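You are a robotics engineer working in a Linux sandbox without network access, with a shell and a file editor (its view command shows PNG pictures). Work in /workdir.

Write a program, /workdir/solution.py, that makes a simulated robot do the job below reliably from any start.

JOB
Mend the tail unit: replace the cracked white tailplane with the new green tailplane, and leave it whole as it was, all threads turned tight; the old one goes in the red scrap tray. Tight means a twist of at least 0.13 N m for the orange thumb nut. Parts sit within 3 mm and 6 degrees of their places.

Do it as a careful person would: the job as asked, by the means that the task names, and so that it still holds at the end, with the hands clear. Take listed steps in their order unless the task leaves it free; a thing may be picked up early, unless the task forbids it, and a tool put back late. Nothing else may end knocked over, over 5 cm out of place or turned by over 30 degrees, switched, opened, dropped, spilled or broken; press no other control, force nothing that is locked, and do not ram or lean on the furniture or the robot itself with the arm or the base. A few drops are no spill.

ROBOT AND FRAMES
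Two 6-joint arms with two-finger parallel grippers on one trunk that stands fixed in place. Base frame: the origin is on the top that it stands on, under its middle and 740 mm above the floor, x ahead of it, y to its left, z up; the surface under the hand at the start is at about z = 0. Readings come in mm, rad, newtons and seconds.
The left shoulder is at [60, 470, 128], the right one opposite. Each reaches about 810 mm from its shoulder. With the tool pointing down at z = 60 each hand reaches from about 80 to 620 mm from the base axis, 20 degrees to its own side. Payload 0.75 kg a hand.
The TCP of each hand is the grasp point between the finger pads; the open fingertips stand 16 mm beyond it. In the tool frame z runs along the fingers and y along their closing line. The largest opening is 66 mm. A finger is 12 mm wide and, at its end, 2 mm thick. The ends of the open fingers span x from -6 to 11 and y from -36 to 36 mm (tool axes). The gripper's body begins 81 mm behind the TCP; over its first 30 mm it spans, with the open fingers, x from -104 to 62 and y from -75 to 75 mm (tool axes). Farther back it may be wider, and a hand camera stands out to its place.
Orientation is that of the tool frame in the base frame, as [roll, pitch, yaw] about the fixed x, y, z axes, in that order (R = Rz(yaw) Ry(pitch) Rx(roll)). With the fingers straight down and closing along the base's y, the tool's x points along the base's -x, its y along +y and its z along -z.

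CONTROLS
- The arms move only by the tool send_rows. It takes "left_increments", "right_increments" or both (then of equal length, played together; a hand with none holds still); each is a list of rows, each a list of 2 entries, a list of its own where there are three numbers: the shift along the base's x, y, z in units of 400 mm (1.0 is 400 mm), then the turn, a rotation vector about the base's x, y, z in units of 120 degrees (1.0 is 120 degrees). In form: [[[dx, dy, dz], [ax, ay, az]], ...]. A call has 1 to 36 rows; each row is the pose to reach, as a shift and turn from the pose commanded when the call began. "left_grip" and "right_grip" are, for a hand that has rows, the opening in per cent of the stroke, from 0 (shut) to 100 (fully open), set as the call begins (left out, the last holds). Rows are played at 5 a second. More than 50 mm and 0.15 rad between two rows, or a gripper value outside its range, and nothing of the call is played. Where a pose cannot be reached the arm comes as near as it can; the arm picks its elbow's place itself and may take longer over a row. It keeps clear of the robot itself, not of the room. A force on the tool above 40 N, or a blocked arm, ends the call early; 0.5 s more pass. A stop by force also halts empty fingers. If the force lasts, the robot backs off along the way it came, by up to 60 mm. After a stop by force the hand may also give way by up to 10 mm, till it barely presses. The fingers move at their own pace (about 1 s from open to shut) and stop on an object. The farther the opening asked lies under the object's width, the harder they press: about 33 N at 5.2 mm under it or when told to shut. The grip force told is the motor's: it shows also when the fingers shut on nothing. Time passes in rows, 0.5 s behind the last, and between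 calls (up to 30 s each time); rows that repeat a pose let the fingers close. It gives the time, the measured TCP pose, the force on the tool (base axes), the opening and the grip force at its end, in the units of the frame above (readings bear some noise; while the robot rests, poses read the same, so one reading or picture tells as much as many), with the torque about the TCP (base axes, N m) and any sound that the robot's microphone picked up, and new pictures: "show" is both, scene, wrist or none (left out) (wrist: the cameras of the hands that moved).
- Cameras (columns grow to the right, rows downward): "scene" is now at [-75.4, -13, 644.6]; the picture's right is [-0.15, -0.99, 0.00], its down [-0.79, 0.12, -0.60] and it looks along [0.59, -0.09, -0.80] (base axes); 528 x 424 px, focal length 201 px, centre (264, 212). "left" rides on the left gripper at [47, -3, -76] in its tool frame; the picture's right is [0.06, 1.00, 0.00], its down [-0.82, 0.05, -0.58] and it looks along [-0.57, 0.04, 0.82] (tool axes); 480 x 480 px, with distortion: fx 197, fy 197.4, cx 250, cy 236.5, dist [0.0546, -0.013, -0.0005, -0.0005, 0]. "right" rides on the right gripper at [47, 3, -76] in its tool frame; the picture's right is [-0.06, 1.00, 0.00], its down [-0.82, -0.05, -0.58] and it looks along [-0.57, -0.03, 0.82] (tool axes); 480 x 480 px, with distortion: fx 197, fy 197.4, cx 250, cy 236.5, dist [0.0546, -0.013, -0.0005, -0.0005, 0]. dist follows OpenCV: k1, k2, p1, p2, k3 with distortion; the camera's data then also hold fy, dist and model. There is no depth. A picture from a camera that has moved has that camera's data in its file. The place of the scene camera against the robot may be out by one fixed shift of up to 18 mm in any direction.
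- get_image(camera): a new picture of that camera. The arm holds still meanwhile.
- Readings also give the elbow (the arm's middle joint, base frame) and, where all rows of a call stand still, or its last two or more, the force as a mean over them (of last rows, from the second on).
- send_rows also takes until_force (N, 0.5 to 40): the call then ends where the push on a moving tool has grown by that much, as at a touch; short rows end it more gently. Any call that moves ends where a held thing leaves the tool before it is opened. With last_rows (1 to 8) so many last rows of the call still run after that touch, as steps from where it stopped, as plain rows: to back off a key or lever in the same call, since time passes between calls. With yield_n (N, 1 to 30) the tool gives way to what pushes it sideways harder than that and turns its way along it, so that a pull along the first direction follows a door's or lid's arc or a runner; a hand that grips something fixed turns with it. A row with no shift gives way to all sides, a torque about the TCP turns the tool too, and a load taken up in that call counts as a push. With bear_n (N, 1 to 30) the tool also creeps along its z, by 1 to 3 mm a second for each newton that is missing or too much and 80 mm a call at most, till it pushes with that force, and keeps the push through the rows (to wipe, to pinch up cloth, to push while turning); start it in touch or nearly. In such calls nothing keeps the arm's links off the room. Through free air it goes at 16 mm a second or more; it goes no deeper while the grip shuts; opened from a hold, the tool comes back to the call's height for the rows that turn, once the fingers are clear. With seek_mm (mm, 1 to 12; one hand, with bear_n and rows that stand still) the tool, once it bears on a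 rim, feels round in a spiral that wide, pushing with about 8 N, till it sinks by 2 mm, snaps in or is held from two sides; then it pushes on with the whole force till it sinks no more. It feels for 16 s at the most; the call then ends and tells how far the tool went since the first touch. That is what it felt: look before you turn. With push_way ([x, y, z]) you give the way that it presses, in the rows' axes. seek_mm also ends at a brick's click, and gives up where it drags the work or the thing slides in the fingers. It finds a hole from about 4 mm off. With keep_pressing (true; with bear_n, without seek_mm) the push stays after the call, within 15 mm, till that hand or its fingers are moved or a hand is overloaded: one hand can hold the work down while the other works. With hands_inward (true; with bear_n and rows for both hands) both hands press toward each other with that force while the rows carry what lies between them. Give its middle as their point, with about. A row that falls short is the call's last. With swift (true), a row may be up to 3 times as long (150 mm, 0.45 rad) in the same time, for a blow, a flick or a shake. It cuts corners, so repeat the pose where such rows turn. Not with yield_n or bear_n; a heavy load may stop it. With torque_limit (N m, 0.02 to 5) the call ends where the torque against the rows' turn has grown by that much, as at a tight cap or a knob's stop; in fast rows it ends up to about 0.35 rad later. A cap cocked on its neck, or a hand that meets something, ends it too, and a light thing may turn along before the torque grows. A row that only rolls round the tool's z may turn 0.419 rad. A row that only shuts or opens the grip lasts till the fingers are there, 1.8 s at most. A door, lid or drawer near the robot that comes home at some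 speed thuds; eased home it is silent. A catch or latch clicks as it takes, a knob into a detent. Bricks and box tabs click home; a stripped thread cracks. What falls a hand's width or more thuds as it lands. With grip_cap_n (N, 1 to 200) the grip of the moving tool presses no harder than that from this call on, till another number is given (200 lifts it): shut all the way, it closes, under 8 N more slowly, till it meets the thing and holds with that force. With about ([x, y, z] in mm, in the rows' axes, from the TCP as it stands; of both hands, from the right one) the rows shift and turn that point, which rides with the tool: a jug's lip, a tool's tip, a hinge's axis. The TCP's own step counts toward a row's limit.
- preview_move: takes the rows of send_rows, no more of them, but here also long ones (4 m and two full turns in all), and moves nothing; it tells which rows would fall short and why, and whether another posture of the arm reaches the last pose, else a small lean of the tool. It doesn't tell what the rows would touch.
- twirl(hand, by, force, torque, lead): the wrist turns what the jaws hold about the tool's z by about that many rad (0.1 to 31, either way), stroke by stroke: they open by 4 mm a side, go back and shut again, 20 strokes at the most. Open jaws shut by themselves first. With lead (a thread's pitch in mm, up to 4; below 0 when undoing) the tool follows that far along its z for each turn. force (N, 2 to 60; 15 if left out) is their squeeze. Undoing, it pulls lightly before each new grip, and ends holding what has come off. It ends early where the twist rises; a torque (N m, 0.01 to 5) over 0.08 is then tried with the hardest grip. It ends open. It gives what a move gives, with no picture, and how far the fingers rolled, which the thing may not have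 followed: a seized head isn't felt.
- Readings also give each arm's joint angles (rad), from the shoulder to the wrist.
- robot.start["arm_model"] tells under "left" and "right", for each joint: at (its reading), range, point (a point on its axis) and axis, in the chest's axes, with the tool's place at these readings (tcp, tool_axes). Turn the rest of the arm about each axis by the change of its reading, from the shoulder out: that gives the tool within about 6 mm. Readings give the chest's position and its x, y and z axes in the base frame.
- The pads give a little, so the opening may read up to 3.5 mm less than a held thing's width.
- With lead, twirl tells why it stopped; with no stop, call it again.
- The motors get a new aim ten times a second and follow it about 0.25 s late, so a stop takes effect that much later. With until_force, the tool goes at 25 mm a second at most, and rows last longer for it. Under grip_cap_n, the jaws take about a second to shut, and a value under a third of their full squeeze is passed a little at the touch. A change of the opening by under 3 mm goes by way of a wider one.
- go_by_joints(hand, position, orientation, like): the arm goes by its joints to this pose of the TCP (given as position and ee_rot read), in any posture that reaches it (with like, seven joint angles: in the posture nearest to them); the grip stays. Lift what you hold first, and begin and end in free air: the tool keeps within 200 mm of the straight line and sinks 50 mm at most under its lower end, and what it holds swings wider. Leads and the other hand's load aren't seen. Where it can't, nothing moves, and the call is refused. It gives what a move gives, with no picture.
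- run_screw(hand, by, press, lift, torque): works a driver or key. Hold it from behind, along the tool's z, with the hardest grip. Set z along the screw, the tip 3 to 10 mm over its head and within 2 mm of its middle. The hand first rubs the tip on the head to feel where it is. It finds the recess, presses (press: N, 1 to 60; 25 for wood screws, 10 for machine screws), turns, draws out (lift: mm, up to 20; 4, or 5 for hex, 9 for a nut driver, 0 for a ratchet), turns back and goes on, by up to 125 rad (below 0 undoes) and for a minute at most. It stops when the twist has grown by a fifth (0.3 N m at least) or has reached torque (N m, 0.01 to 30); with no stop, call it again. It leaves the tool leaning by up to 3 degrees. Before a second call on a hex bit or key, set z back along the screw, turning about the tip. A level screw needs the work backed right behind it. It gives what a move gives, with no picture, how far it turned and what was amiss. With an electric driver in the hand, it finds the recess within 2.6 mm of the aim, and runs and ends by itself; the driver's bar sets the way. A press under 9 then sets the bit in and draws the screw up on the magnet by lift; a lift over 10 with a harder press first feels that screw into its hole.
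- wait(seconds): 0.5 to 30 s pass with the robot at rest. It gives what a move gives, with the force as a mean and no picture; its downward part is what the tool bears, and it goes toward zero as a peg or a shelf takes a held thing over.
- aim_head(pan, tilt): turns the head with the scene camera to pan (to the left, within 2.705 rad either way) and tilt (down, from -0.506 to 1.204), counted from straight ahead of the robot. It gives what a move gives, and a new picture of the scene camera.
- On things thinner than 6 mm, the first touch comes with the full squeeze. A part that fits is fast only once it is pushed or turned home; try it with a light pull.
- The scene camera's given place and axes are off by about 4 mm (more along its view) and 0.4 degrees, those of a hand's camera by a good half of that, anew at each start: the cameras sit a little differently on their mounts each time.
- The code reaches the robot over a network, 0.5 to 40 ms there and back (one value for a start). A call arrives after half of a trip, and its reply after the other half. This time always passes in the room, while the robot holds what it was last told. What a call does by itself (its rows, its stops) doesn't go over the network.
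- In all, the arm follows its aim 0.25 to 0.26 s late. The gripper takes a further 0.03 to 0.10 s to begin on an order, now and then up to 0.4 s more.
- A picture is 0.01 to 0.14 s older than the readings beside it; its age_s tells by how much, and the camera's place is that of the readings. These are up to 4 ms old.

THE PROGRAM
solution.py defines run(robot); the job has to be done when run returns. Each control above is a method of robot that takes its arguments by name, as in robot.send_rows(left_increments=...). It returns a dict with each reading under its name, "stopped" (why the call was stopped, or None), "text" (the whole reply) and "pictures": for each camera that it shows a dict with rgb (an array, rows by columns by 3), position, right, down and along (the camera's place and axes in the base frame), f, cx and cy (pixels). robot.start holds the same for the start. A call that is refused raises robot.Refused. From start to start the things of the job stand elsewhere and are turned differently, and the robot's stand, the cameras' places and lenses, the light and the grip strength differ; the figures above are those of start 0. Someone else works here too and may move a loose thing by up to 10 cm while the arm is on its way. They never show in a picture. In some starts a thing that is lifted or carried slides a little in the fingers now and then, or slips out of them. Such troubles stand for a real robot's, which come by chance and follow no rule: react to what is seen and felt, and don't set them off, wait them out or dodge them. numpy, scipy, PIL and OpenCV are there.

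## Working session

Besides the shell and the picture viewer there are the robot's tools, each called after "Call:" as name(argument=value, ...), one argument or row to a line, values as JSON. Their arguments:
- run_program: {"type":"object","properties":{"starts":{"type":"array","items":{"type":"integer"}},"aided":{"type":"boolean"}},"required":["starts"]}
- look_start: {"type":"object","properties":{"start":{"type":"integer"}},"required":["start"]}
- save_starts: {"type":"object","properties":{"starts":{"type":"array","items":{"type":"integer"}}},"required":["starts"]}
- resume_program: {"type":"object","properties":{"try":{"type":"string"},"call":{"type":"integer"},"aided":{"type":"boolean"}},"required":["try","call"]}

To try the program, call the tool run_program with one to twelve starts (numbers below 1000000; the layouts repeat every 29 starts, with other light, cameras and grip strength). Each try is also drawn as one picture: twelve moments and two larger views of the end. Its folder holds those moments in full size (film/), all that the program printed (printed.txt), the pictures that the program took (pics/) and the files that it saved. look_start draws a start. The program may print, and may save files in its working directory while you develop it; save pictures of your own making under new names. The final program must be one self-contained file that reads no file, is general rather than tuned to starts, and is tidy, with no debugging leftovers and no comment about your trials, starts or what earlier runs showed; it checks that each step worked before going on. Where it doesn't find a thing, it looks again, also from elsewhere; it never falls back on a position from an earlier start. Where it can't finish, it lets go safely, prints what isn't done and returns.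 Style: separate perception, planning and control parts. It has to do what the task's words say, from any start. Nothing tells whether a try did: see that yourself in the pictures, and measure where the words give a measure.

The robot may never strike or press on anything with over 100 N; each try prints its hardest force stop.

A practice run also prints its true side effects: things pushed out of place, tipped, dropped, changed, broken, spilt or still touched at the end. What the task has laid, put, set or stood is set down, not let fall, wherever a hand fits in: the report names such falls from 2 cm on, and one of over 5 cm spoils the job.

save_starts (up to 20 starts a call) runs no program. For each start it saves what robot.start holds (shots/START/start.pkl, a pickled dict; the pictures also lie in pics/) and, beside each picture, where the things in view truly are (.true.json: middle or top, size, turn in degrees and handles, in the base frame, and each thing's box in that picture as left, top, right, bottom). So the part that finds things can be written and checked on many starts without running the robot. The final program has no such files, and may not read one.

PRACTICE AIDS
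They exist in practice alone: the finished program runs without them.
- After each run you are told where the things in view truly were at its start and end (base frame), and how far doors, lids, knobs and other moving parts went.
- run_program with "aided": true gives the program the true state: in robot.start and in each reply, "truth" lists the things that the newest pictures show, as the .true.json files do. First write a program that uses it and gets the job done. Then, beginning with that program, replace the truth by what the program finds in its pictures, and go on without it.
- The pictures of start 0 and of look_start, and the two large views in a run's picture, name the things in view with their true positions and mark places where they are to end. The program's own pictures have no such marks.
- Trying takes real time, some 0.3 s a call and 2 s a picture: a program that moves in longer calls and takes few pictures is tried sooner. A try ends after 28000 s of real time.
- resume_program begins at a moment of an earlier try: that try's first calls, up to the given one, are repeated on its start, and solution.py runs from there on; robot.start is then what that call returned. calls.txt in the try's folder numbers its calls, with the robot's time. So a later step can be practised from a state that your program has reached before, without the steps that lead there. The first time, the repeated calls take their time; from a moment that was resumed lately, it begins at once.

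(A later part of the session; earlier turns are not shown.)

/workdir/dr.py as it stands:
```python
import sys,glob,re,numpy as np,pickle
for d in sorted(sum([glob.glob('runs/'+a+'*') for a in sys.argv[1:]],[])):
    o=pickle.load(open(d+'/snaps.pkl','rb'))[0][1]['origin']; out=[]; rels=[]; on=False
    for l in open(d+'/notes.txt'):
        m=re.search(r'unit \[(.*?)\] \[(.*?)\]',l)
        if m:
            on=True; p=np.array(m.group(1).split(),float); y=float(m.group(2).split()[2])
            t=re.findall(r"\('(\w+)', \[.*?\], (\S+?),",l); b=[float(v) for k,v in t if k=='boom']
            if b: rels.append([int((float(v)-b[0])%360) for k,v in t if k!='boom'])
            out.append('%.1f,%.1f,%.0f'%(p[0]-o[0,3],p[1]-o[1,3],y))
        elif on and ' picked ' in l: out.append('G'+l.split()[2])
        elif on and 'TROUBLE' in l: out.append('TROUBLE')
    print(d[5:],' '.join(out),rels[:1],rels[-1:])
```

```bash
cd /workdir && ls && cat mkfinal.sh && python3 dr.py 043 | head -80
```

```text
__pycache__
cfg.py
cfg2.py
cont.py
cont2.py
cont3.py
cont4.py
cont5.py
cont6.py
core.py
data.py
dr.py
drift.py
ed1.py
ed10.py
ed11.py
ed12.py
ed2.py
ed3.py
ed4.py
ed5.py
ed6.py
ed7.py
ed8.py
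ed9.py
exp0.py
exp1.py
exp10.py
exp11.py
exp2.py
exp3.py
exp4.py
exp5.py
exp6.py
exp7.py
exp8.py
exp9.py
explib.py
full.py
inj.py
kin.py
last.py
lib6.py
lib8.py
mk.sh
mkfinal.sh
mkset.py
mkstate.py
n.sh
odd.py
old
pics
pv.py
res.py
rs.py
runs
shots
solution.py
src
sres.py
start0
state.py
stress.py
sub.py
t1.py
t10.py
t11.py
t12.py
t13.py
t14.py
t15.py
t16.py
t17.py
t18.py
t19.py
t2.py
t20.py
t21.py
t22.py
t23.py
t24.py
t25.py
t26.py
t27.py
t28.py
t29.py
t3.py
t30.py
t31.py
t32.py
t33.py
t34.py
t35.py
t36.py
t37.py
t38.py
t39.py
t4.py
t40.py
t41.py
t42.py
t43.py
t44.py
t45.py
t46.py
t47.py
t48.py
t49.py
t5.py
t50.py
t51.py
t52.py
t53.py
t54.py
t55.py
t56.py
t57.py
t6.py
t7.py
t8.py
t9.py
tl.sh
tmp
tools.py
tw.py
vis.py
#!/bin/bash
cd /workdir; cat src/[a-z]_*.py | grep -v '#D$' > solution.py; python3 -m py_compile solution.py; wc -l solution.py; awk 'length>120{print FILENAME": "FNR": "length}' solution.py
043_start123 14.8,2.3,11 Gl 14.7,2.4,11 5.2,0.8,1 1.8,1.0,0 -1.9,0.5,-1 -1.3,-0.2,-1 -0.5,-1.2,-0 Gl -0.7,-1.0,-0 -0.4,0.8,0 0.7,0.5,-1 -2.4,0.7,1 -0.1,-0.1,-2 -0.1,-0.4,-1 [[259, 270, 359]] [[258, 269, 359]]
043_start126 2.8,1.8,2 Gl 2.8,2.1,3 2.6,0.2,-0 -1.6,2.4,0 0.3,1.3,-1 0.2,-0.6,-1 -1.6,-0.0,1 Gl -1.7,0.2,1 -0.6,0.0,-2 -3.1,1.3,1 -1.0,0.6,-1 -1.0,-0.9,-0 -0.6,0.3,1 [[243, 252, 1]] [[242, 251, 0]]
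043_start49 3.5,1.7,-1 Gl 3.3,1.9,-1 1.0,2.7,-1 0.8,1.9,-0 0.5,0.7,-0 -1.8,-0.6,-0 0.1,-0.8,-0 [[6, 32, 2]] [[6, 32, 1]]
043_start51 3.0,-0.6,-1 Gl 3.1,-0.4,-1 1.2,1.8,0 1.7,1.4,-1 -1.4,0.5,-0 -0.0,0.1,-1 0.1,-0.1,-1 [[359, 32, 2]] [[359, 32, 2]]
043_start52 0.3,1.0,0 [[248, 265, 0]] [[248, 265, 0]]
043_start62 3.5,0.3,-3 Gl 3.5,0.5,-3 -0.5,2.4,-1 -0.4,1.6,-0 -0.4,0.9,-0 -0.0,0.4,-1 0.0,0.3,-1 [[14, 30, 2]] [[14, 30, 2]]
```

```bash
cd /workdir && ./mkfinal.sh && cp -r src old/src_v7 && cp solution.py old/solution_v7.py && sed -n 1,420p solution.py
```

```text
1837 solution.py
import itertools
import math
from functools import lru_cache, partial

import cv2
import numpy as np
from scipy import ndimage as ndi
from scipy.optimize import least_squares
from scipy.spatial import cKDTree
from scipy.spatial.transform import Rotation

# ----------------------------------------------------------------------------
# Geometry helpers (millimetres and radians; poses are 4 x 4 matrices)
# ----------------------------------------------------------------------------


def turn(vector):
    return Rotation.from_rotvec(vector).as_matrix()


def turn_of(matrix):
    return Rotation.from_matrix(matrix).as_rotvec()


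def pose(rotation=None, position=(0, 0, 0)):
    result = np.eye(4)
    if rotation is not None:
        result[:3, :3] = rotation
    result[:3, 3] = position
    return result


def flat(position, yaw=0.0):
    return pose(turn([0, 0, yaw]), position)


def tipped(pitch, yaw):
    return turn([0, 0, yaw]) @ turn([0, pitch, 0])


def downward(position, yaw=0.0, pitch=0.0):
    """A tool pose with the fingers down; at yaw 0 they close along y. A pitch below 0 lowers the camera."""
    return pose(tipped(pitch, yaw) @ np.diag([-1.0, 1.0, -1.0]), position)


def inverse(frame):
    return pose(frame[:3, :3].T, -frame[:3, :3].T @ frame[:3, 3])


def carry(frame, points):
    return np.asarray(points, float) @ frame[:3, :3].T + frame[:3, 3]


def carry_by_each(steps, points):
    """The points, shifted and turned by each of many steps."""
    return points @ turn(steps[:, 3:]).transpose(0, 2, 1) + steps[:, None, :3]


def offset(goal, start):
    """The shift and the turn vector that lead from start to goal."""
    return np.r_[goal[:3, 3] - start[:3, 3], turn_of(goal[:3, :3] @ start[:3, :3].T)]


def displaced(frame, step):
    return pose(turn(step[3:]) @ frame[:3, :3], frame[:3, 3] + step[:3])


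def stepped(frame, step):
    """A frame shifted and turned in its own axes."""
    return frame @ pose(turn(step[3:]), step[:3])


def shifted(frame, shift):
    return pose(frame[:3, :3], frame[:3, 3] + shift)


def raised(frame, height):
    return shifted(frame, [0, 0, height])


def levelled(frame, height):
    return flat([frame[0, 3], frame[1, 3], height], yaw_of(frame))


def tilt_of(frame):
    return math.acos(np.clip(frame[2, 2], -1, 1))


def yaw_of(frame):
    return math.atan2(-frame[0, 1], frame[1, 1])


def wrapped(angle):
    return (angle + math.pi) % (2 * math.pi) - math.pi


def length(vector):
    return float(np.linalg.norm(vector))


def unit(vectors):
    return vectors / np.maximum(np.linalg.norm(vectors, axis=-1, keepdims=True), 1e-9)


def apart(one, other):
    return length(one[:3, 3] - other[:3, 3])


def orthonormal(matrix):
    left, _, right = np.linalg.svd(matrix)
    return left @ right


# ----------------------------------------------------------------------------
# Perception: cameras
# ----------------------------------------------------------------------------

BOARD_TOP = 9.0
BOARD_HALF = np.array([140.0, 400.0])
GRID = 50.0
CAMERA_MOUNT = {
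    "right": pose(turn(np.radians([-26.90, -28.55, 90.21])), [47.0, 2.6, -76.3]),
    "left": pose(turn(np.radians([-28.10, -26.45, 83.63])), [47.0, -2.6, -76.3]),
}
# Straight edges of a finger in the tool frame; y counts from the pad's face.
FINGER_EDGES = np.array([[[-1.6, 0.14, 16.0], [-23.4, 6.2, -45.0]],
                         [[9.0, 0.35, 15.8], [-1.0, 0.21, 15.5]],
                         [[17.52, 20.74, -30.0], [8.01, 2.36, 15.5]]])


def sample(image, points):
    """Bilinear look-up at pixel positions of any leading shape."""
    points = np.asarray(points, float)
    where = [points[..., 1].ravel(), points[..., 0].ravel()]
    layers = [image] if image.ndim == 2 else np.moveaxis(image, 2, 0)
    values = np.stack([ndi.map_coordinates(layer, where, order=1, mode="nearest") for layer in layers], -1)
    return values.reshape(points.shape[:-1] + image.shape[2:])


class View:
    """One picture with its lens, and the camera's pose in the frame in use."""

    def __init__(self, picture):
        self.image = np.asarray(picture["rgb"], np.float32)
        self.focal = np.array([picture["f"], picture.get("fy", picture["f"])], float)
        self.centre = np.array([picture["cx"], picture["cy"]], float) - 0.5
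        self.dist = np.array(picture.get("dist", np.zeros(5)), float)
        axes = np.column_stack([picture["right"], picture["down"], picture["along"]])
        self.pose = pose(orthonormal(axes), picture["position"])

    def rays(self, pixels):
        """Directions in the camera's own axes."""
        lens = np.array([[self.focal[0], 0, self.centre[0]], [0, self.focal[1], self.centre[1]], [0, 0, 1]])
        pixels = np.asarray(pixels, float).reshape(-1, 1, 2)
        plain = cv2.undistortPointsIter(pixels, lens, self.dist, None, None, (3, 20, 1e-6)).reshape(-1, 2)
        return np.column_stack([plain, np.ones(len(plain))])

    def project(self, points, camera=None):
        local = carry(inverse(self.pose if camera is None else camera), points)
        depth = np.maximum(local[..., 2], 1e-3)
        x, y = local[..., 0] / depth, local[..., 1] / depth
        k1, k2, p1, p2, k3 = self.dist
        r2 = np.minimum(x * x + y * y, 4.0)
        gain = 1 + r2 * (k1 + r2 * (k2 + r2 * k3))
        bent = np.stack([x * gain + 2 * p1 * x * y + p2 * (r2 + 2 * x * x),
                         y * gain + p1 * (r2 + 2 * y * y) + 2 * p2 * x * y], -1)
        return bent * self.focal + self.centre

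    def on_plane(self, pixels, height):
        """Where the pixels' rays meet the level plane at this height."""
        ways = self.rays(pixels) @ self.pose[:3, :3].T
        eye = self.pose[:3, 3]
        return eye + ways * ((height - eye[2]) / np.minimum(ways[:, 2], -1e-3))[:, None]

    def shows(self, pixels, margin=3):
        size = np.array(self.image.shape[1::-1])
        return ((pixels >= margin) & (pixels < size - margin)).all(-1)

    def outline(self, points, ways, camera=None):
        """Pixels of edge points, and the picture's normals to their directions."""
        pixels = self.project(points, camera)
        along = unit(self.project(points + 0.1 * ways, camera) - pixels)
        return pixels, np.stack([-along[..., 1], along[..., 0]], -1)


def find_steps(layer, pixels, normals, reach):
    """Along each normal: the place where the layer rises most steeply, and that slope."""
    steps = np.arange(-reach, reach + 0.01, 0.5)
    line = pixels[:, None] + steps[None, :, None] * normals[:, None]
    beside = (normals[:, ::-1] * [-1, 1])[:, None]
    profile = sum(sample(layer, line + k * beside) for k in (-0.7, 0, 0.7)) / 3
    slope = 2 * ndi.gaussian_filter1d(profile, 1.5, axis=1, order=1, mode="nearest")
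    peak = np.clip(slope.argmax(1), 1, len(steps) - 2)
    before, top, after = (slope[np.arange(len(pixels)), peak + k] for k in (-1, 0, 1))
    fraction = np.clip(0.5 * (before - after) / np.minimum(before - 2 * top + after, -1e-6), -1, 1)
    inside = (peak > 1) & (peak < len(steps) - 2)
    return pixels + (steps[peak] + 0.5 * fraction)[:, None] * normals, top * inside


def finger_outline(opening):
    points, ways = [], []
    for side in (-1, 1):
        for edge, shares in zip(FINGER_EDGES, (np.linspace(0.05, 0.8, 20), np.linspace(0.2, 0.8, 6),
                                               np.linspace(0.2, 0.95, 16))):
            first, last = (edge + [0, opening / 2, 0]) * [1, side, 1]
            points += [first + share * (last - first) for share in shares]
            ways += [side * unit(last - first)] * len(shares)
    return np.array(points), np.array(ways)


def finger_mask(view, mount, opening):
    """The two wedges of the picture in which the fingers stand."""
    mask = np.zeros(view.image.shape[:2], np.uint8)
    for side in (-1, 1):
        (inner, up), _, (out, outer) = view.project((FINGER_EDGES + [0, opening / 2, 0]) * [1, side, 1], mount)
        wedge = [inner, inner + 900 * unit(up - inner), outer + 900 * unit(out - outer), outer]
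        cv2.fillPoly(mask, [np.int32(wedge)], 1)
    return cv2.dilate(mask, np.ones((9, 9))) > 0


def measure_mount(view, side, opening):
    """The hand camera's pose in the tool frame, from the open fingers' outline; None if unclear."""
    nominal = CAMERA_MOUNT[side]
    light = 16 * np.sqrt(view.image.max(2) + 1)
    soft = ndi.gaussian_filter(light, 1.5)
    points, ways = finger_outline(opening)
    across, deep = np.arange(-7.5, 7.6, 1.5), np.arange(-12, 12.1, 1.5)
    trials = np.stack(np.meshgrid(across, across, deep), -1).reshape(-1, 3) @ nominal[:3, :3].T
    pixels, normals = view.outline(points - trials[:, None], ways, nominal)
    inner = sample(soft, pixels - 3 * normals)
    score = np.clip(sample(soft, pixels + 3 * normals) - inner, -10, 40) - np.maximum(inner - 140, 0)
    step = np.r_[trials[score.sum(1).argmax()], 0, 0, 0]
    for reach in (7, 4, 3):
        pixels, normals = view.outline(points, ways, displaced(nominal, step))
        found, slope = find_steps(light, pixels, normals, reach)
        clear = (slope > 5) & view.shows(pixels, 8)

        def misfit(trial):
            pixels, normals = view.outline(points, ways, displaced(nominal, trial))
            return np.r_[((found - pixels) * normals).sum(1) * clear, 200 * trial[3:]]

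        fit = least_squares(misfit, step, loss="cauchy", f_scale=reach / 8, x_scale="jac", max_nfev=15)
        step = fit.x
    agreeing = clear & (np.abs(fit.fun[:len(points)]) < 0.6)
    return displaced(nominal, step) if agreeing.mean() > 0.65 else None


def grid_ridges(view):
    """Points on the thin light lines of the board, with their normals in the picture."""
    grey = view.image @ np.float32([0.3, 0.6, 0.1])
    gx, gy, xx, xy, yy = (ndi.gaussian_filter(grey, 1.1, order=order)
                          for order in ((0, 1), (1, 0), (0, 2), (1, 1), (2, 0)))
    spread = np.hypot(xx - yy, 2 * xy)
    sharp, blunt = (spread - xx - yy) / 2, (spread + xx + yy) / 2
    weight = np.maximum(sharp, 0)
    angle = 0.5 * np.arctan2(ndi.gaussian_filter(-2 * xy * weight, 1.5),
                             ndi.gaussian_filter((yy - xx) * weight, 1.5))
    nx, ny = np.cos(angle), np.sin(angle)
    bend = -(xx * nx * nx + 2 * xy * nx * ny + yy * ny * ny)
    crest = (gx * nx + gy * ny) / np.maximum(bend, 1e-6)
    ridge = ((bend > np.maximum(0.8, 0.016 * ndi.gaussian_filter(grey, 3))) & (np.abs(blunt) < 0.5 * sharp)
             & (np.abs(crest) * np.maximum(np.abs(nx), np.abs(ny)) <= 0.55))
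    rows, columns = np.nonzero(ridge)
    normals = np.column_stack([nx[ridge], ny[ridge]])
    points = np.column_stack([columns, rows]) + crest[ridge][:, None] * normals
    soft = cv2.GaussianBlur(view.image, (0, 0), 1.0)
    one, middle, other = (sample(soft, points + k * normals) for k in (-3.5, 0, 3.5))
    ground = (one + other) / 2
    keep = (view.shows(points, 4) & (np.abs(one - other).max(1) < 0.12 * ground.mean(1) + 3)
            & (ground[:, 2] > 0.8 * ground[:, 0]) & (ground[:, 2] > 0.7 * ground[:, 1])
            & (ground.mean(1) > 18) & ((middle - np.maximum(one, other))[:, 1] > 1.5))
    points, normals = points[keep], normals[keep]
    if len(points) < 20:
        return points[:0], normals[:0]
    pairs = cKDTree(points).query_pairs(14.0, output_type="ndarray")
    own, mate = np.r_[pairs[:, 0], pairs[:, 1]], np.r_[pairs[:, 1], pairs[:, 0]]
    dx, dy = (points[mate] - points[own]).T
    for width in (1.6, 0.9):
        in_line = ((np.abs(dx * normals[own, 0] + dy * normals[own, 1]) < width)
                   & (np.abs((normals[own] * normals[mate]).sum(1)) > 0.9))
        count = np.bincount(own[in_line], minlength=len(points)) + 1
        mx, my, sxx, sxy, syy = (np.bincount(own[in_line], values[in_line], len(points)) / count
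                                 for values in (dx, dy, dx * dx, dx * dy, dy * dy))
        sxx, sxy, syy = sxx - mx * mx, sxy - mx * my, syy - my * my
        angle = 0.5 * np.arctan2(2 * sxy, sxx - syy)
        normals = np.column_stack([-np.sin(angle), np.cos(angle)])
    keep = (count >= 7) & (sxx + syy > 8)
    return points[keep], normals[keep]


class GridFit:
    """Finds the camera's pose over the board from its grid; the expected pose settles the cell."""

    def __init__(self, view):
        self.expected = view.pose
        self.focal = view.focal.mean()
        points, normals = grid_ridges(view)
        if len(points):
            near = (np.abs(view.on_plane(points, BOARD_TOP)[:, :2]) < BOARD_HALF + 90).all(1)
            points, normals = points[near], normals[near]
        self.count = len(points)
        if self.count:
            self.rays = view.rays(points)
            self.ahead = view.rays(points + normals[:, ::-1] * [-1, 1])

    def families(self, rotation):
        """For each point the board axis (0 or 1) along which its line runs."""
        here, ahead = self.rays @ rotation.T, self.ahead @ rotation.T
        way = np.abs(ahead[:, :2] / ahead[:, 2:] - here[:, :2] / here[:, 2:])
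        return (way[:, 1] > way[:, 0]).astype(int)

    def rotation_from_directions(self):
        rotation = self.expected[:3, :3]
        planes = unit(np.cross(self.rays, self.ahead))
        for scale in (0.15, 0.1, 0.06, 0.04, 0.03, 0.02, 0.02):
            ways, normals = np.eye(3)[self.families(rotation)], planes @ rotation.T
            error, slope = (normals * ways).sum(1), np.cross(normals, ways)
            weighted = slope.T / (1 + (error / scale) ** 2) ** 2
            rotation = turn(-np.linalg.solve(weighted @ slope + 0.01 * np.eye(3), weighted @ error)) @ rotation
        return rotation

    def position_from_spacing(self, rotation):
        across = 1 - self.families(rotation)
        ways = self.rays @ rotation.T
        slopes = ways[:, :2] / -ways[:, 2:]
        heights = self.expected[2, 3] - BOARD_TOP + np.arange(-24, 24.1)
        waves = np.exp(2j * np.pi * np.outer(heights, slopes[np.arange(self.count), across]) / GRID)
        waves /= 1 + (slopes ** 2).sum(1)
        sums = np.stack([waves[:, across == axis].sum(1) for axis in (0, 1)], 1)
        best = np.abs(sums).sum(1).argmax()
        return np.r_[-np.angle(sums[best]) * GRID / (2 * np.pi), heights[best] + BOARD_TOP]

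    def refine(self, rotation, eye):
        """Returns the pose, the share of the points that agree, and the position's spread."""
        family = self.families(rotation)
        ways, index = np.eye(3)[family], (np.arange(self.count), 1 - family)
        for scale in (4, 3, 2, 1.2, 0.8, 0.5, 0.5, 0.5):
            eye[:2] -= GRID * np.round((eye[:2] - self.expected[:2, 3]) / GRID)
            rays = self.rays @ rotation.T
            line = eye + rays * ((BOARD_TOP - eye[2]) / np.minimum(rays[:, 2], -1e-3))[:, None]
            line[index] = GRID * np.round(line[index] / GRID)
            planes = np.cross(line - eye, ways)
            gain = self.focal / np.linalg.norm((planes @ rotation)[:, :2], axis=1)
            error = (planes * rays).sum(1) * gain
            slope = np.column_stack([np.cross(rays, ways), np.cross(rays, planes)]) * gain[:, None]
            usable = (np.abs(line[:, :2]) < BOARD_HALF).all(1) & (np.abs(line[index]) < BOARD_HALF[1] - 1.5 * GRID)
            weighted = slope.T * usable / (1 + (error / scale) ** 2) ** 2
            normal = weighted @ slope + np.diag([1e-4] * 3 + [1.0] * 3)
            step = -np.linalg.solve(normal, weighted @ error)
            eye, rotation = eye + step[:3], turn(step[3:]) @ rotation
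        share = (usable & (np.abs(error) < 0.7)).sum() / max(usable.sum(), 0.5 * self.count)
        return pose(rotation, eye), share, 0.5 * math.sqrt(np.trace(np.linalg.inv(normal)[:3, :3]))

    def solve(self):
        """The camera's pose, or None where the grid is not seen well enough."""
        if self.count < 120:
            return None
        aimed = self.rotation_from_directions()
        nudges = [np.zeros(3)] + [sign * 0.05 * axis for axis in np.eye(3)[:2] for sign in (1, -1)]
        for rotation in [self.expected[:3, :3]] + [turn(nudge) @ aimed for nudge in nudges]:
            found, share, spread = self.refine(rotation, self.position_from_spacing(rotation))
            step = offset(found, self.expected)
            if share > 0.85 and spread < 1.5 and abs(step[2]) < 25 and length(step[3:]) < 0.25:
                return found
        return None



# ----------------------------------------------------------------------------
# Perception: the things of the job (a thing's frame lies in the middle of its top)
# ----------------------------------------------------------------------------

NUT_HEIGHT = 14.0
HEAD_HEIGHT = 10.0
PLANE_THICKNESS = 7.0
HOLES = np.array([[0.0, -26.0, 0.0], [0.0, 26.0, 0.0]])
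STUD_RADIUS = 2.5
STUD_HEIGHT = 19.0
TRAY_HEIGHT = 30.0
TRAY_FLOOR = 4.0
WORK_AREA = np.array([[-260.0, -540.0], [220.0, 540.0]])
CELL = 2.5
HOLE_POINTS = 20

# How far a thing may be from where it is expected: shifts and turns in its own axes.
LEVEL = [8, 8, 0, 0, 0, 0.1]
PUSHED = [14, 14, 0, 0, 0, 0.15]
LYING = [8, 8, 4, 0.05, 0.1, 0.1]
STANDING = [5, 5, 0, 0, 0, 0]
UPRIGHT = [5, 5, 5, 0, 0, 0]
PLANE_IN_HAND = [1.5, 6, 2, 0.15, 0.03, 0.02]
NUT_IN_HAND = [3, 1, 3, 0, 0, 0]


def ring(radius, count=48):
    angles = np.linspace(0, 2 * math.pi, count, endpoint=False)
    return radius * np.column_stack([np.cos(angles), np.sin(angles)])


def at_height(points, height):
    return np.column_stack([points, np.full(len(points), height)])


def mirrored(half):
    """A counter-clockwise outline from its half on the side of positive y."""
    half = np.array(half, float)
    return np.vstack([half, half[::-1] * [1, -1]])


def hue_mask(image, hues, saturation, brightness):
    hue, strength, value = np.moveaxis(cv2.cvtColor(cv2.GaussianBlur(image, (0, 0), 0.8), cv2.COLOR_RGB2HSV), 2, 0)
    return ((hue - hues[0]) % 360 < hues[1] - hues[0]) & (strength > saturation) & (value > brightness)


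def orange(image):
    glaring = ndi.binary_erosion(hue_mask(image, (11, 33), 0.28, 150))
    return hue_mask(image, (11, 30), 0.55, 35) | glaring


def red(image):
```

```bash
cd /workdir && sed -n 420,900p solution.py
```

```text
def red(image):
    return hue_mask(image, (-10, 11), 0.55, 40)


def green(image):
    return hue_mask(image, (62, 100), 0.55, 35)


def white(image):
    return ~hue_mask(image, (0, 360), 0.42, 0) & (image[..., 0] > np.maximum(image[..., 2], 105))


def dark(image):
    return cv2.GaussianBlur(image, (0, 0), 0.8).max(2) < 62


def bare_board(view):
    """An image that is 1 where the board's own colour shows, -1 on other things, and 0 on the fingers."""
    smooth = cv2.medianBlur(view.image, 5) + 1
    tint = np.log(smooth[..., 2:] / smooth[..., :2])
    spots = np.mgrid[-130:131:10, -390:391:10].reshape(2, -1).T
    pixels = view.project(at_height(spots, BOARD_TOP))
    tints = sample(tint, pixels[view.shows(pixels) & (sample(np.float32(view.hidden), pixels) < 0.5)])
    usual = np.median(tints[tints[:, 0] >= np.median(tints[:, 0])], 0) if len(tints) else np.full(2, np.inf)
    return np.where((tint > usual - [0.2, 0.15]).all(2), 1.0, -1.0) * ~view.hidden


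class Shape:
    """An upright prism of one colour. `contrast` weighs red, green and blue so that it stands out."""

    REACH = 8.0

    def __init__(self, name, corners, sides, colour, contrast, holes=(), painted=None, quorum=0.6):
        self.name, self.corners, self.colour, self.quorum = name, corners, colour, quorum
        self.contrast = np.float32(contrast)
        points, outward, lows = [], [], []
        for number, (first, last) in enumerate(zip(corners, np.roll(corners, -1, 0))):
            count = math.ceil(length(last - first) / 4)
            points += [first + (last - first) * (k + 0.5) / count for k in range(count)]
            outward += [unit(last - first)[::-1] * [1, -1]] * count
            lows += [sides[number != painted]] * count
        for centre, radius in holes:
            points += list(centre + ring(radius, HOLE_POINTS))
            outward += list(-ring(1.0, HOLE_POINTS))
            lows += [sides[0]] * HOLE_POINTS
        self.points, self.outward, self.lows = at_height(points, sides[0]), at_height(outward, 0.0), np.array(lows)

    def edges(self, frame, eye):
        """Points of the outline as seen from the eye, and their directions."""
        facing = ((carry(inverse(frame), eye) - self.points) * self.outward).sum(1) > 0
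        points = np.column_stack([self.points[:, :2], np.where(facing, self.lows, self.points[:, 2])])
        return carry(frame, points), np.cross(self.outward, [0, 0, 1]) @ frame[:3, :3].T

    @lru_cache(maxsize=16)
    def layers(self, view):
        """A layer in which the shape is bright, and the places where fingers may hide it."""
        return view.image @ self.contrast, np.float32(dark(view.image) & ~self.colour(view.image))

    def trace(self, view, frame, reach):
        """Seeks the outline in a picture. Gives a function that tells for any frame nearby how many pixels
        its outline lies off the edges found, and for each point whether it is clear, and whether in sight."""
        layer, hidden = self.layers(view)
        points, ways = self.edges(frame, view.pose[:3, 3])
        pixels, normals = view.outline(points, ways)
        found, slope = find_steps(layer, pixels, normals, reach)
        visible = view.shows(pixels) & (sample(hidden, pixels + 2 * normals) < 0.5)
        local, clear = carry(inverse(frame), points), visible & (slope > 4)
        return lambda trial: ((found - view.project(carry(trial, local))) * normals).sum(1), clear, visible

    def fit(self, views, guess, play, reach=None):
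        """The frame that lays the outline on the pictures' edges, and the share of it that agrees.

        `play` tells how far each shift and turn (in the guess's axes) may differ from the guess.
        """
        play, step, widest = np.maximum(play, [0.01] * 3 + [1e-4] * 3), np.zeros(6), reach or self.REACH
        for reach in (widest, (widest + 3) / 2, 3.0, 2.5):
            gauges, clear, visible = zip(*(self.trace(view, stepped(guess, step), reach) for view in views))
            clear, visible = np.concatenate(clear), np.concatenate(visible)
            if clear.sum() < 20:
                return guess, 0.0

            def misfit(trial):
                frame = stepped(guess, trial)
                return np.r_[np.concatenate([gauge(frame) for gauge in gauges]) * clear, 0.3 * trial / play]

            result = least_squares(misfit, step, loss="soft_l1" if reach > 3 else "cauchy", f_scale=reach / 6,
                                   x_scale=np.minimum(play, [1, 1, 1, 0.02, 0.02, 0.02]), max_nfev=12)
            step = result.x
        return stepped(guess, step), (clear & (np.abs(result.fun[:-6]) < 0.9)).sum() / max(visible.sum(), 30)

    @lru_cache(maxsize=16)
    def evidence(self, view):
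        """An image that is 1 on the shape's colour, -1 elsewhere, and 0 on the fingers."""
        colour = self.colour(view.image)
        return np.float32(colour) - (~colour & ~view.hidden)

    def parting(self, view, frame, steps, blur):
        """For each step from the frame: how well the outline there parts the shape from the rest."""
        points, ways = (values[::2] for values in self.edges(frame, view.pose[:3, 3]))
        normals = blur * view.outline(points, ways)[1]
        pixels = view.project(carry(frame, carry_by_each(steps, carry(inverse(frame), points))))
        soft = cv2.GaussianBlur(self.evidence(view), (0, 0), 0.7 * blur)
        return ((sample(soft, pixels + normals) - sample(soft, pixels - normals)) * view.shows(pixels)).sum(1)

    def match(self, views, guess, play):
        """Like fit, but it first narrows in on the shape from a wide spread of trial frames."""
        chance, limit = np.random.default_rng(0), 3 * np.array(play, float)
        steps = chance.normal(0, play, (600, 6))
        for blur in np.geomspace(8, 1, 14):
            best = steps[np.argsort(-sum(self.parting(view, guess, steps, blur) for view in views))[:40]]
            steps = best.mean(0) + 0.25 * chance.normal(size=(300, len(best))) @ (best - best.mean(0))
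            steps = np.clip(steps, -limit, limit)
        return self.fit(views, stepped(guess, best.mean(0)), play, 5.0)

    def locate(self, views, guess, play, wider=None):
        """The shape's frame near the guess, or None. Where it fits badly, it is given the wider play."""
        frame, share = self.fit(views, guess, play)
        if share < 0.85 and wider is not None:
            matched = self.match(views, guess, wider)
            frame, share = matched if matched[1] > share + 0.08 else (frame, share)
        return frame if share >= self.quorum else None

    def stencils(self, yaw):
        """The shape from above, and a band around it, as weights."""
        corners = carry(flat([0, 0, 0], yaw), at_height(self.corners, 0.0))[:, :2] / CELL
        half = np.ceil(np.abs(corners).max(0)).astype(int) + 6
        inside = np.zeros(2 * half + 1, np.uint8)
        cv2.fillPoly(inside, [np.int32(16 * (corners + half)[:, ::-1])], 1, shift=4)
        distance = ndi.distance_transform_edt(1 - inside)
        band = (distance > 1.5) & (distance < 4.5)
        return np.float32(inside / inside.sum()), np.float32(band / band.sum())

    def search(self, view, heights):
        """The rough frame at which the shape lies level anywhere in the picture, or None."""
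        evidence = self.evidence(view)
        xs, ys = (np.arange(low, high, CELL) for low, high in WORK_AREA.T)
        best, found = 0.6, None
        for height in heights:
            pixels = view.project(np.stack(np.meshgrid(xs, ys, [height], indexing="ij"), -1)[:, :, 0])
            above = np.float32(sample(evidence, pixels) * view.shows(pixels))
            for yaw in np.radians(np.arange(-180, 180, 5)):
                inside, band = (cv2.filter2D(above, -1, weights, borderType=cv2.BORDER_CONSTANT)
                                for weights in self.stencils(yaw))
                scores = np.minimum(inside, -band) + 0.2 * (inside - band)
                row, column = np.unravel_index(scores.argmax(), scores.shape)
                if scores[row, column] > best:
                    best, found = scores[row, column], flat([xs[row], ys[column], height], yaw)
        return found


class Studs(Shape):
    """Bright upright studs; the frame lies in the face that they rise from."""

    REACH = 4.5

    def __init__(self, feet, height, contrast, quorum):
        super().__init__("stud", ring(STUD_RADIUS, 20), (height - 0.5, 0.0), None, contrast, quorum=quorum)
        self.feet, self.height = feet, height

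    def edges(self, frame, eye):
        points, ways = [], []
        for foot in (frame @ flat(foot) for foot in self.feet):
            ends, turns = super().edges(foot, eye)
            across = unit(np.cross(eye - foot[:3, 3], foot[:3, 2]))
            rises = np.outer(np.arange(1.0, self.height - 1), foot[:3, 2])
            points += [ends] + [foot[:3, 3] + side * STUD_RADIUS * across + rises for side in (-1, 1)]
            ways += [turns] + [np.tile(side * foot[:3, 2], (len(rises), 1)) for side in (-1, 1)]
        return np.vstack(points), np.vstack(ways)

    def layers(self, view):
        return self.evidence(view), np.zeros(view.image.shape[:2])

    def evidence(self, view):
        return 16 * np.sqrt(np.minimum(view.image @ self.contrast, 150))


class Plane(Shape):
    """A tailplane, given by half its outline. One that has been dropped may lean on something at any angle."""

    FALLEN = np.array([20, 35, 25, 0.35, 0.5, 0.25])

    def __init__(self, name, half, colour, contrast, **options):
        holes = [(hole[:2], 2.8) for hole in HOLES]
        super().__init__(name, mirrored(half), (0, -PLANE_THICKNESS), colour, contrast, holes, **options)
        self.rim = slice(0, -len(holes) * HOLE_POINTS, 4)
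        self.end_for_end = flat([self.corners[:, 0].min() + self.corners[:, 0].max(), 0, 0], math.pi)

    def cover(self, view, frame, steps, blur):
        """For each step from the frame: how much more of the plane's colour shows inside the outline than outside."""
        soft, sums = cv2.GaussianBlur(self.evidence(view), (0, 0), 0.5 * blur), []
        for distance in (-min(1.5 * blur, 9), 1.5 * blur):
            points = (self.points + distance * self.outward)[self.rim] - [0, 0, PLANE_THICKNESS / 2]
            pixels = view.project(carry(frame, carry_by_each(steps, points)))
            sums.append((sample(soft, pixels) * view.shows(pixels)).sum(1))
        return sums[0] - sums[1]

    def match_fallen(self, views, guess):
        """Like match, for a plane that lies anyhow near the guess."""
        chance = np.random.default_rng(0)
        steps = chance.normal(0, self.FALLEN, (4000, 6))
        for blur in np.geomspace(10, 3, 8):
            best = steps[np.argsort(-sum(self.cover(view, guess, steps, blur) for view in views))[:50]]
            steps = np.vstack([best, chance.normal(np.repeat(best, 19, 0), 0.03 * blur * self.FALLEN)])
        rough, play = stepped(guess, best[0]), [5, 10, 6, 0.08, 0.25, 0.04]
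        return best_fit(self.match(views, frame, play) for frame in (rough, rough @ self.end_for_end))


def best_fit(fits):
    return max(fits, key=lambda fit: fit[1])


PLANE_OUTLINE = [(26, 40), (20, 127.5), (2, 130), (-11, 124), (-19, 100), (-26, 40)]
NUT = Shape("thumb nut", ring(10.5), (0, -HEAD_HEIGHT), orange, (1, -1, 0))
OLD_PLANE = Plane("white tailplane", PLANE_OUTLINE, white, (0.7, 0.3, 0), quorum=0.35)
NEW_PLANE = Plane("green tailplane", [(12, 128.5)] + PLANE_OUTLINE[2:], green, (-0.5, 1, -0.5), painted=9, quorum=0.45)
BARE_STUDS = Studs(HOLES, STUD_HEIGHT, (1, 0, 0), quorum=0.75)
STUD_END = Studs(np.zeros((1, 3)), STUD_HEIGHT - PLANE_THICKNESS, (0, 0, 1), quorum=0.55)
TRAY = Shape("scrap tray", mirrored([(52, 148), (46, 154), (-46, 154), (-52, 148)]), (0, -25), red, (1, -1, 0),
             quorum=0.5)
NUT_BODY = [np.vstack([at_height(ring(radius, 24), height) for height in ends])
            for radius, ends in ((10.5, (0, -HEAD_HEIGHT)), (6.5, (-HEAD_HEIGHT, -NUT_HEIGHT)))]
NUT_POSTURES = [tipped(0, 0), tipped(math.pi, 0)] + [
    tipped(tilt, yaw) for tilt in (math.pi / 4, math.pi / 2) for yaw in np.radians(np.arange(0, 360, 10))]


def head_of(nut):
    """The middle of the head of a nut with this frame."""
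    return carry(nut, [0, 0, -HEAD_HEIGHT / 2])


class OrangeSpot:
    """An orange patch of a picture. Compared with drawings of a nut, it tells how and where one lies."""

    SIZE = 48

    def __init__(self, view, mask):
        self.area = int(mask.sum())
        self.middle = np.array(ndi.center_of_mass(mask))[::-1]
        self.way, beside, below = unit(view.rays(self.middle + [[0, 0], [1, 0], [0, 1]]) @ view.pose[:3, :3].T)
        self.eye = view.pose[:3, 3]
        self.distance = math.sqrt(365 / (self.area * length(np.cross(beside - self.way, below - self.way))))
        across = unit(np.cross(self.way, [0, 1, 0]))
        self.axes = np.array([across, np.cross(self.way, across)])
        self.gain = 1.4 * self.distance
        cells = (np.stack(np.meshgrid(*[np.arange(self.SIZE)] * 2), -1) - self.SIZE / 2) / self.gain
        pixels = view.project(self.eye + self.distance * (self.way + cells @ self.axes))
        self.outline = sample(np.float32(mask), pixels)
        light = sample(view.image[..., 0], pixels) / np.median(view.image[mask][:, 0])
        core = sample(ndi.distance_transform_edt(mask), pixels) > 0.17 * math.sqrt(self.area)
        self.patch = self.outline * np.where(core, np.minimum(light / 0.85, 1), 1)

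    def covers(self, frame, margin):
        """Whether the patch lies where a nut with this frame would be seen."""
        return length(np.cross(head_of(frame) - self.eye, self.way)) < margin

    def draw(self, frame):
        """A nut's outline in this patch, and the same with its dark bore."""
        canvas, drawings = np.zeros((4 * self.SIZE, 4 * self.SIZE), np.float32), []
        bore = at_height(ring(2.6, 16), -NUT_HEIGHT * (frame[:3, 2] @ self.way > 0))
        for points, shade in ((NUT_BODY[0], 1.0), (NUT_BODY[1], 1.0), (bore, 0.3)):
            ways = carry(frame, points) - self.eye
            cells = ways @ self.axes.T / (ways @ self.way)[:, None] * self.gain + self.SIZE / 2
            cv2.fillConvexPoly(canvas, cv2.convexHull(np.int32(64 * cells + 24)), shade, shift=4)
            drawings.append(cv2.resize(canvas, None, fx=0.25, fy=0.25, interpolation=cv2.INTER_AREA))
        return drawings[1:]

    def compare(self, posture):
        """How much a nut in this posture differs from the patch, and the frame where it fits best."""
        middle = self.eye + self.distance * self.way
        for _ in range(3):
            frame = pose(posture, middle + 5 * posture[:, 2])
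            outline, patch = self.draw(frame)
            shift = np.subtract(ndi.center_of_mass(self.outline), ndi.center_of_mass(outline))[::-1]
            middle = middle + shift @ self.axes * length(middle - self.eye) / self.gain
            middle = self.eye + (middle - self.eye) * math.sqrt(outline.sum() / self.outline.sum())
        return (cv2.GaussianBlur(np.float32(patch - self.patch), (0, 0), 1.0) ** 2).sum() / self.outline.sum(), frame

    def at_height(self, height):
        return self.eye + self.way * (height - self.eye[2]) / self.way[2]

    def as_nut(self, floor, doubt):
        """The frame of the nut that the patch shows, or None.

        The nut lies on the floor if it seems to, within the share `doubt` of its distance.
        """
        difference, frame = min((self.compare(posture) for posture in NUT_POSTURES), key=lambda result: result[0])
        gap = carry(frame, np.vstack(NUT_BODY))[:, 2].min() - floor
        if abs(gap) < doubt * self.distance:
            frame = shifted(frame, -gap * self.way / self.way[2])
        return frame if difference < 0.06 else None


def orange_spots(view):
    """The orange patches that may be nuts lying about the work place."""
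    labels, count = ndi.label(ndi.binary_fill_holes(orange(view.image)))
    sizes = np.bincount(labels.ravel())
    spots = [OrangeSpot(view, labels == number) for number in range(1, count + 1) if 50 < sizes[number] < 6000]
    places = [spot.eye + spot.distance * spot.way for spot in spots]
    return [spot for spot, place in zip(spots, places)
            if -25 < place[2] < 130 and ((place[:2] > WORK_AREA[0]) & (place[:2] < WORK_AREA[1])).all()]


def standing_nut(view, guess, earlier, floor):
    """Refines the frame of a nut that stands on one of its ends.

    Which end it is shows only from near by and at a slant: upside down, the head is lower. From afar
    the nut counts as upright, and seen along its axis it keeps its earlier posture.
    """
    top = flat(carry(guess, [0, 0, -NUT_HEIGHT / 2]) + [0, 0, NUT_HEIGHT / 2])
    if apart(view.pose, top) > 160:
        inverted = False
    elif unit((view.pose - top)[:3, 3])[2] > 0.97:
        inverted = earlier[2, 2] < -0.99
    else:
        inverted = guess[2, 2] < 0
        seen = NUT.locate([view], top, UPRIGHT) if view.located else None
        if seen is not None and HEAD_HEIGHT - 3 < seen[2, 3] - floor < NUT_HEIGHT + 3:
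            top, inverted = levelled(seen, floor + NUT_HEIGHT), inverted or seen[2, 3] - floor < HEAD_HEIGHT + 2
    head = raised(top, HEAD_HEIGHT - NUT_HEIGHT) if inverted else top
    seen = NUT.locate([view], head, STANDING)
    head = head if seen is None else seen
    return pose(tipped(math.pi, 0), head[:3, 3] - [0, 0, HEAD_HEIGHT]) if inverted else head


def nut_pair(view, height):
    """The frame between two upright nuts that stand as far apart as the studs, or None."""
    guesses = [flat(spot.at_height(height - 5) + [0, 0, 5]) for spot in orange_spots(view)]
    fits = [NUT.fit([view], guess, [20, 20, 0, 0, 0, 0], 5) for guess in guesses]
    for one, other in itertools.combinations([frame for frame, share in fits if share > NUT.quorum], 2):
        if abs(apart(one, other) - length(HOLES[1] - HOLES[0])) < 3:
            way = (one - other)[:3, 3] * np.sign((one - other)[1, 3])
            return flat((one + other)[:3, 3] / 2, math.atan2(-way[0], way[1]))
    return None


# ----------------------------------------------------------------------------
# Planning: what stands where, grasps, places and the choice of the arm (in the board's frame)
# ----------------------------------------------------------------------------

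STUDS_ON_BOARD = np.array([-20.0, 0.0])
SADDLE_TOP = 79.0
PLANE_TOP = SADDLE_TOP + PLANE_THICKNESS
NUT_TOP = PLANE_TOP + NUT_HEIGHT
RACK_TOP = 29.0
PITCH = 0.8
THREAD = 6 * 2 * math.pi
UNDONE = -2.5
CLEAR_HEIGHT = 175.0
NUT_OPENING = 34.0
NUT_DEPTH = 3.5
LOWEST_CLASP = PLANE_TOP + 20.5
STROKE = 66.0
APPROACH = 24.0
SHOULDER, ELBOW, BEND, WRIST = 1, 2, 4, 5
STRETCHED, FOLDED = 0.3, 2.7

# Boxes, each from its lowest to its highest corner, in the frame of the thing that they make up.
BOOM_BOXES = [((-19, -37, -12), (19, 37, 0)), ((-115, -6, -22), (128, 6, -6)), ((68, -4, -15), (128, 4, 68)),
              ((-88, -15, -62), (-62, 15, 0)), ((-100, -50, -70), (0, 50, -57))]
BOOM_BOXES += [(hole + [-3, -3, 0], hole + [3, 3, STUD_HEIGHT]) for hole in HOLES]
PLANE_BOXES = [((-26, -130, -PLANE_THICKNESS), (26, 130, 0))]
TRAY_BOXES = [((-53, -155, -TRAY_HEIGHT), (-49, 155, 0)), ((49, -155, -TRAY_HEIGHT), (53, 155, 0)),
              ((-53, -155, -TRAY_HEIGHT), (53, -151, 0)), ((-53, 151, -TRAY_HEIGHT), (53, 155, 0))]
RACK_BOXES = [((-22, y - 5, -27), (22, y + 5, -PLANE_THICKNESS)) for y in (-65, 65)]
LEAFLET_BOXES = [((0, -300, -20), (100, 300, 330))]
LEAFLET = pose(tipped(0.55, 0), [165, 0, 0])


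class Trouble(Exception):
    """A step did not go as planned."""


class OutOfReach(Trouble):
    """A thing is nowhere in sight, or lies where the fingers don't fit."""


class Part:
    """A loose thing of the job.

    `frame` is where it was last seen; `lost` tells that it may be elsewhere; `views` show it from several sides.
    """

    def __init__(self, shape, stud=None):
        self.shape, self.frame, self.lost, self.views = shape, None, True, []
        self.stud, self.parked = stud, False
        self.screwed = None if stud is None else THREAD


class Scene:
    """What is known of the work place. A nut's `screwed` is its turn onto the stud, None when it is off."""

    def __init__(self):
        self.saddle = self.origin = self.tray = self.rack = None
        self.nuts = [Part(NUT, stud) for stud in HOLES]
        self.old, self.new = Part(OLD_PLANE), Part(NEW_PLANE)
        self.fitted = self.old

    @property
    def seat(self):
        return raised(self.saddle, PLANE_THICKNESS)

    def stud_of(self, nut):
        """Where the nut's stud rises from the plane."""
        return self.seat @ flat(nut.stud)

    def on_stud(self, nut, screwed):
        """The nut's frame when it is screwed on that far."""
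        return raised(self.stud_of(nut), NUT_HEIGHT + PITCH * np.clip(THREAD - screwed, 0, THREAD) / (2 * math.pi))

    def place(self, part, frame):
        """Notes where a part has been seen. The boom moves with what sits on its studs."""
        if part is self.fitted:
            self.saddle = levelled(frame, SADDLE_TOP)
        elif part.screwed is not None:
            self.saddle = shifted(self.saddle, (frame - self.stud_of(part))[:3, 3] * [1, 1, 0])
        part.frame, part.lost = frame, False

    def expected(self, part):
        if part is self.fitted:
            return self.seat
        return part.frame if part.screwed is None else self.on_stud(part, part.screwed)

    def in_tray(self, points):
        return self.tray is not None and (np.abs(carry(inverse(self.tray), points)[..., :2]) < [52, 155]).all()

    @property
    def scrapped(self):
        """Whether the old plane has been seen lying down in the tray."""
        corners = carry(self.old.frame, at_height(OLD_PLANE.corners * 0.95, 0.0))
        return self.fitted is not self.old and self.in_tray(corners) and self.old.frame[2, 3] < 30

    def in_place(self, margin):
        """Whether the unit stands where it first stood. If it is far off, someone has given it a new place."""
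        return lies_at(self.saddle, self.origin, margin) or not lies_at(self.saddle, self.origin, 45)

    def on_fitted_plane(self, point):
        local = carry(inverse(self.seat), point)
        return self.fitted is not None and local[2] > -15 and (np.abs(local[:2]) < [26, 130]).all()

    def floor_under(self, point):
        if self.on_fitted_plane(point):
            return PLANE_TOP
        if self.in_tray(point):
            return BOARD_TOP + TRAY_FLOOR
        return BOARD_TOP if (np.abs(point[:2]) < BOARD_HALF + 4).all() else 0.0

    def above_floor(self, goal, opening):
        """The tool pose, raised as far as is needed to keep the fingertips off what is under them."""
        tips = carry(goal, fingertips(opening))
        return raised(goal, max(0.0, *(self.floor_under(tip) + 1 - tip[2] for tip in tips)))

    def nut_at(self, spot):
        """The frame of the loose nut that an orange patch shows, or None."""
        if self.on_fitted_plane(spot.at_height(PLANE_TOP + 7)):
            return spot.as_nut(PLANE_TOP, 0.3)
        return spot.as_nut(self.floor_under(spot.at_height(BOARD_TOP + 7)), 0.055)

    def obstacles(self, besides):
        """Frames with their boxes, of all that a hand must keep clear of."""
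        things = [(self.saddle, BOOM_BOXES), (self.tray, TRAY_BOXES), (self.rack, RACK_BOXES), (LEAFLET, LEAFLET_BOXES)]
        things += [(self.expected(plane), PLANE_BOXES) for plane in (self.old, self.new) if plane is not besides]
        return [(frame, np.array(boxes, float)) for frame, boxes in things if frame is not None]


def lies_at(plane, place, margin):
    """Whether a plane lies at this place, within so many millimetres at its holes."""
    return np.linalg.norm(carry(plane, HOLES) - carry(place, HOLES), axis=1).max() < margin


def over(thing, height, yaw=0.0):
    """The tool pose with the fingers straight down, this far above a thing's top."""
    return downward(thing[:3, 3] + [0, 0, height], yaw)


def clasp_pose(scene, nut, yaw):
    """The tool pose that takes a nut on its stud. Closing fingers nudge the unit: toward where it first stood."""
    goal = over(nut.frame, max(NUT_DEPTH, LOWEST_CLASP - nut.frame[2, 3]), yaw)
    astray = (carry(scene.origin, nut.stud) - goal[:3, 3]) @ goal[:3, 1]
    return shifted(goal, np.clip(astray / 2, -0.9, 0.9) * goal[:3, 1])
```

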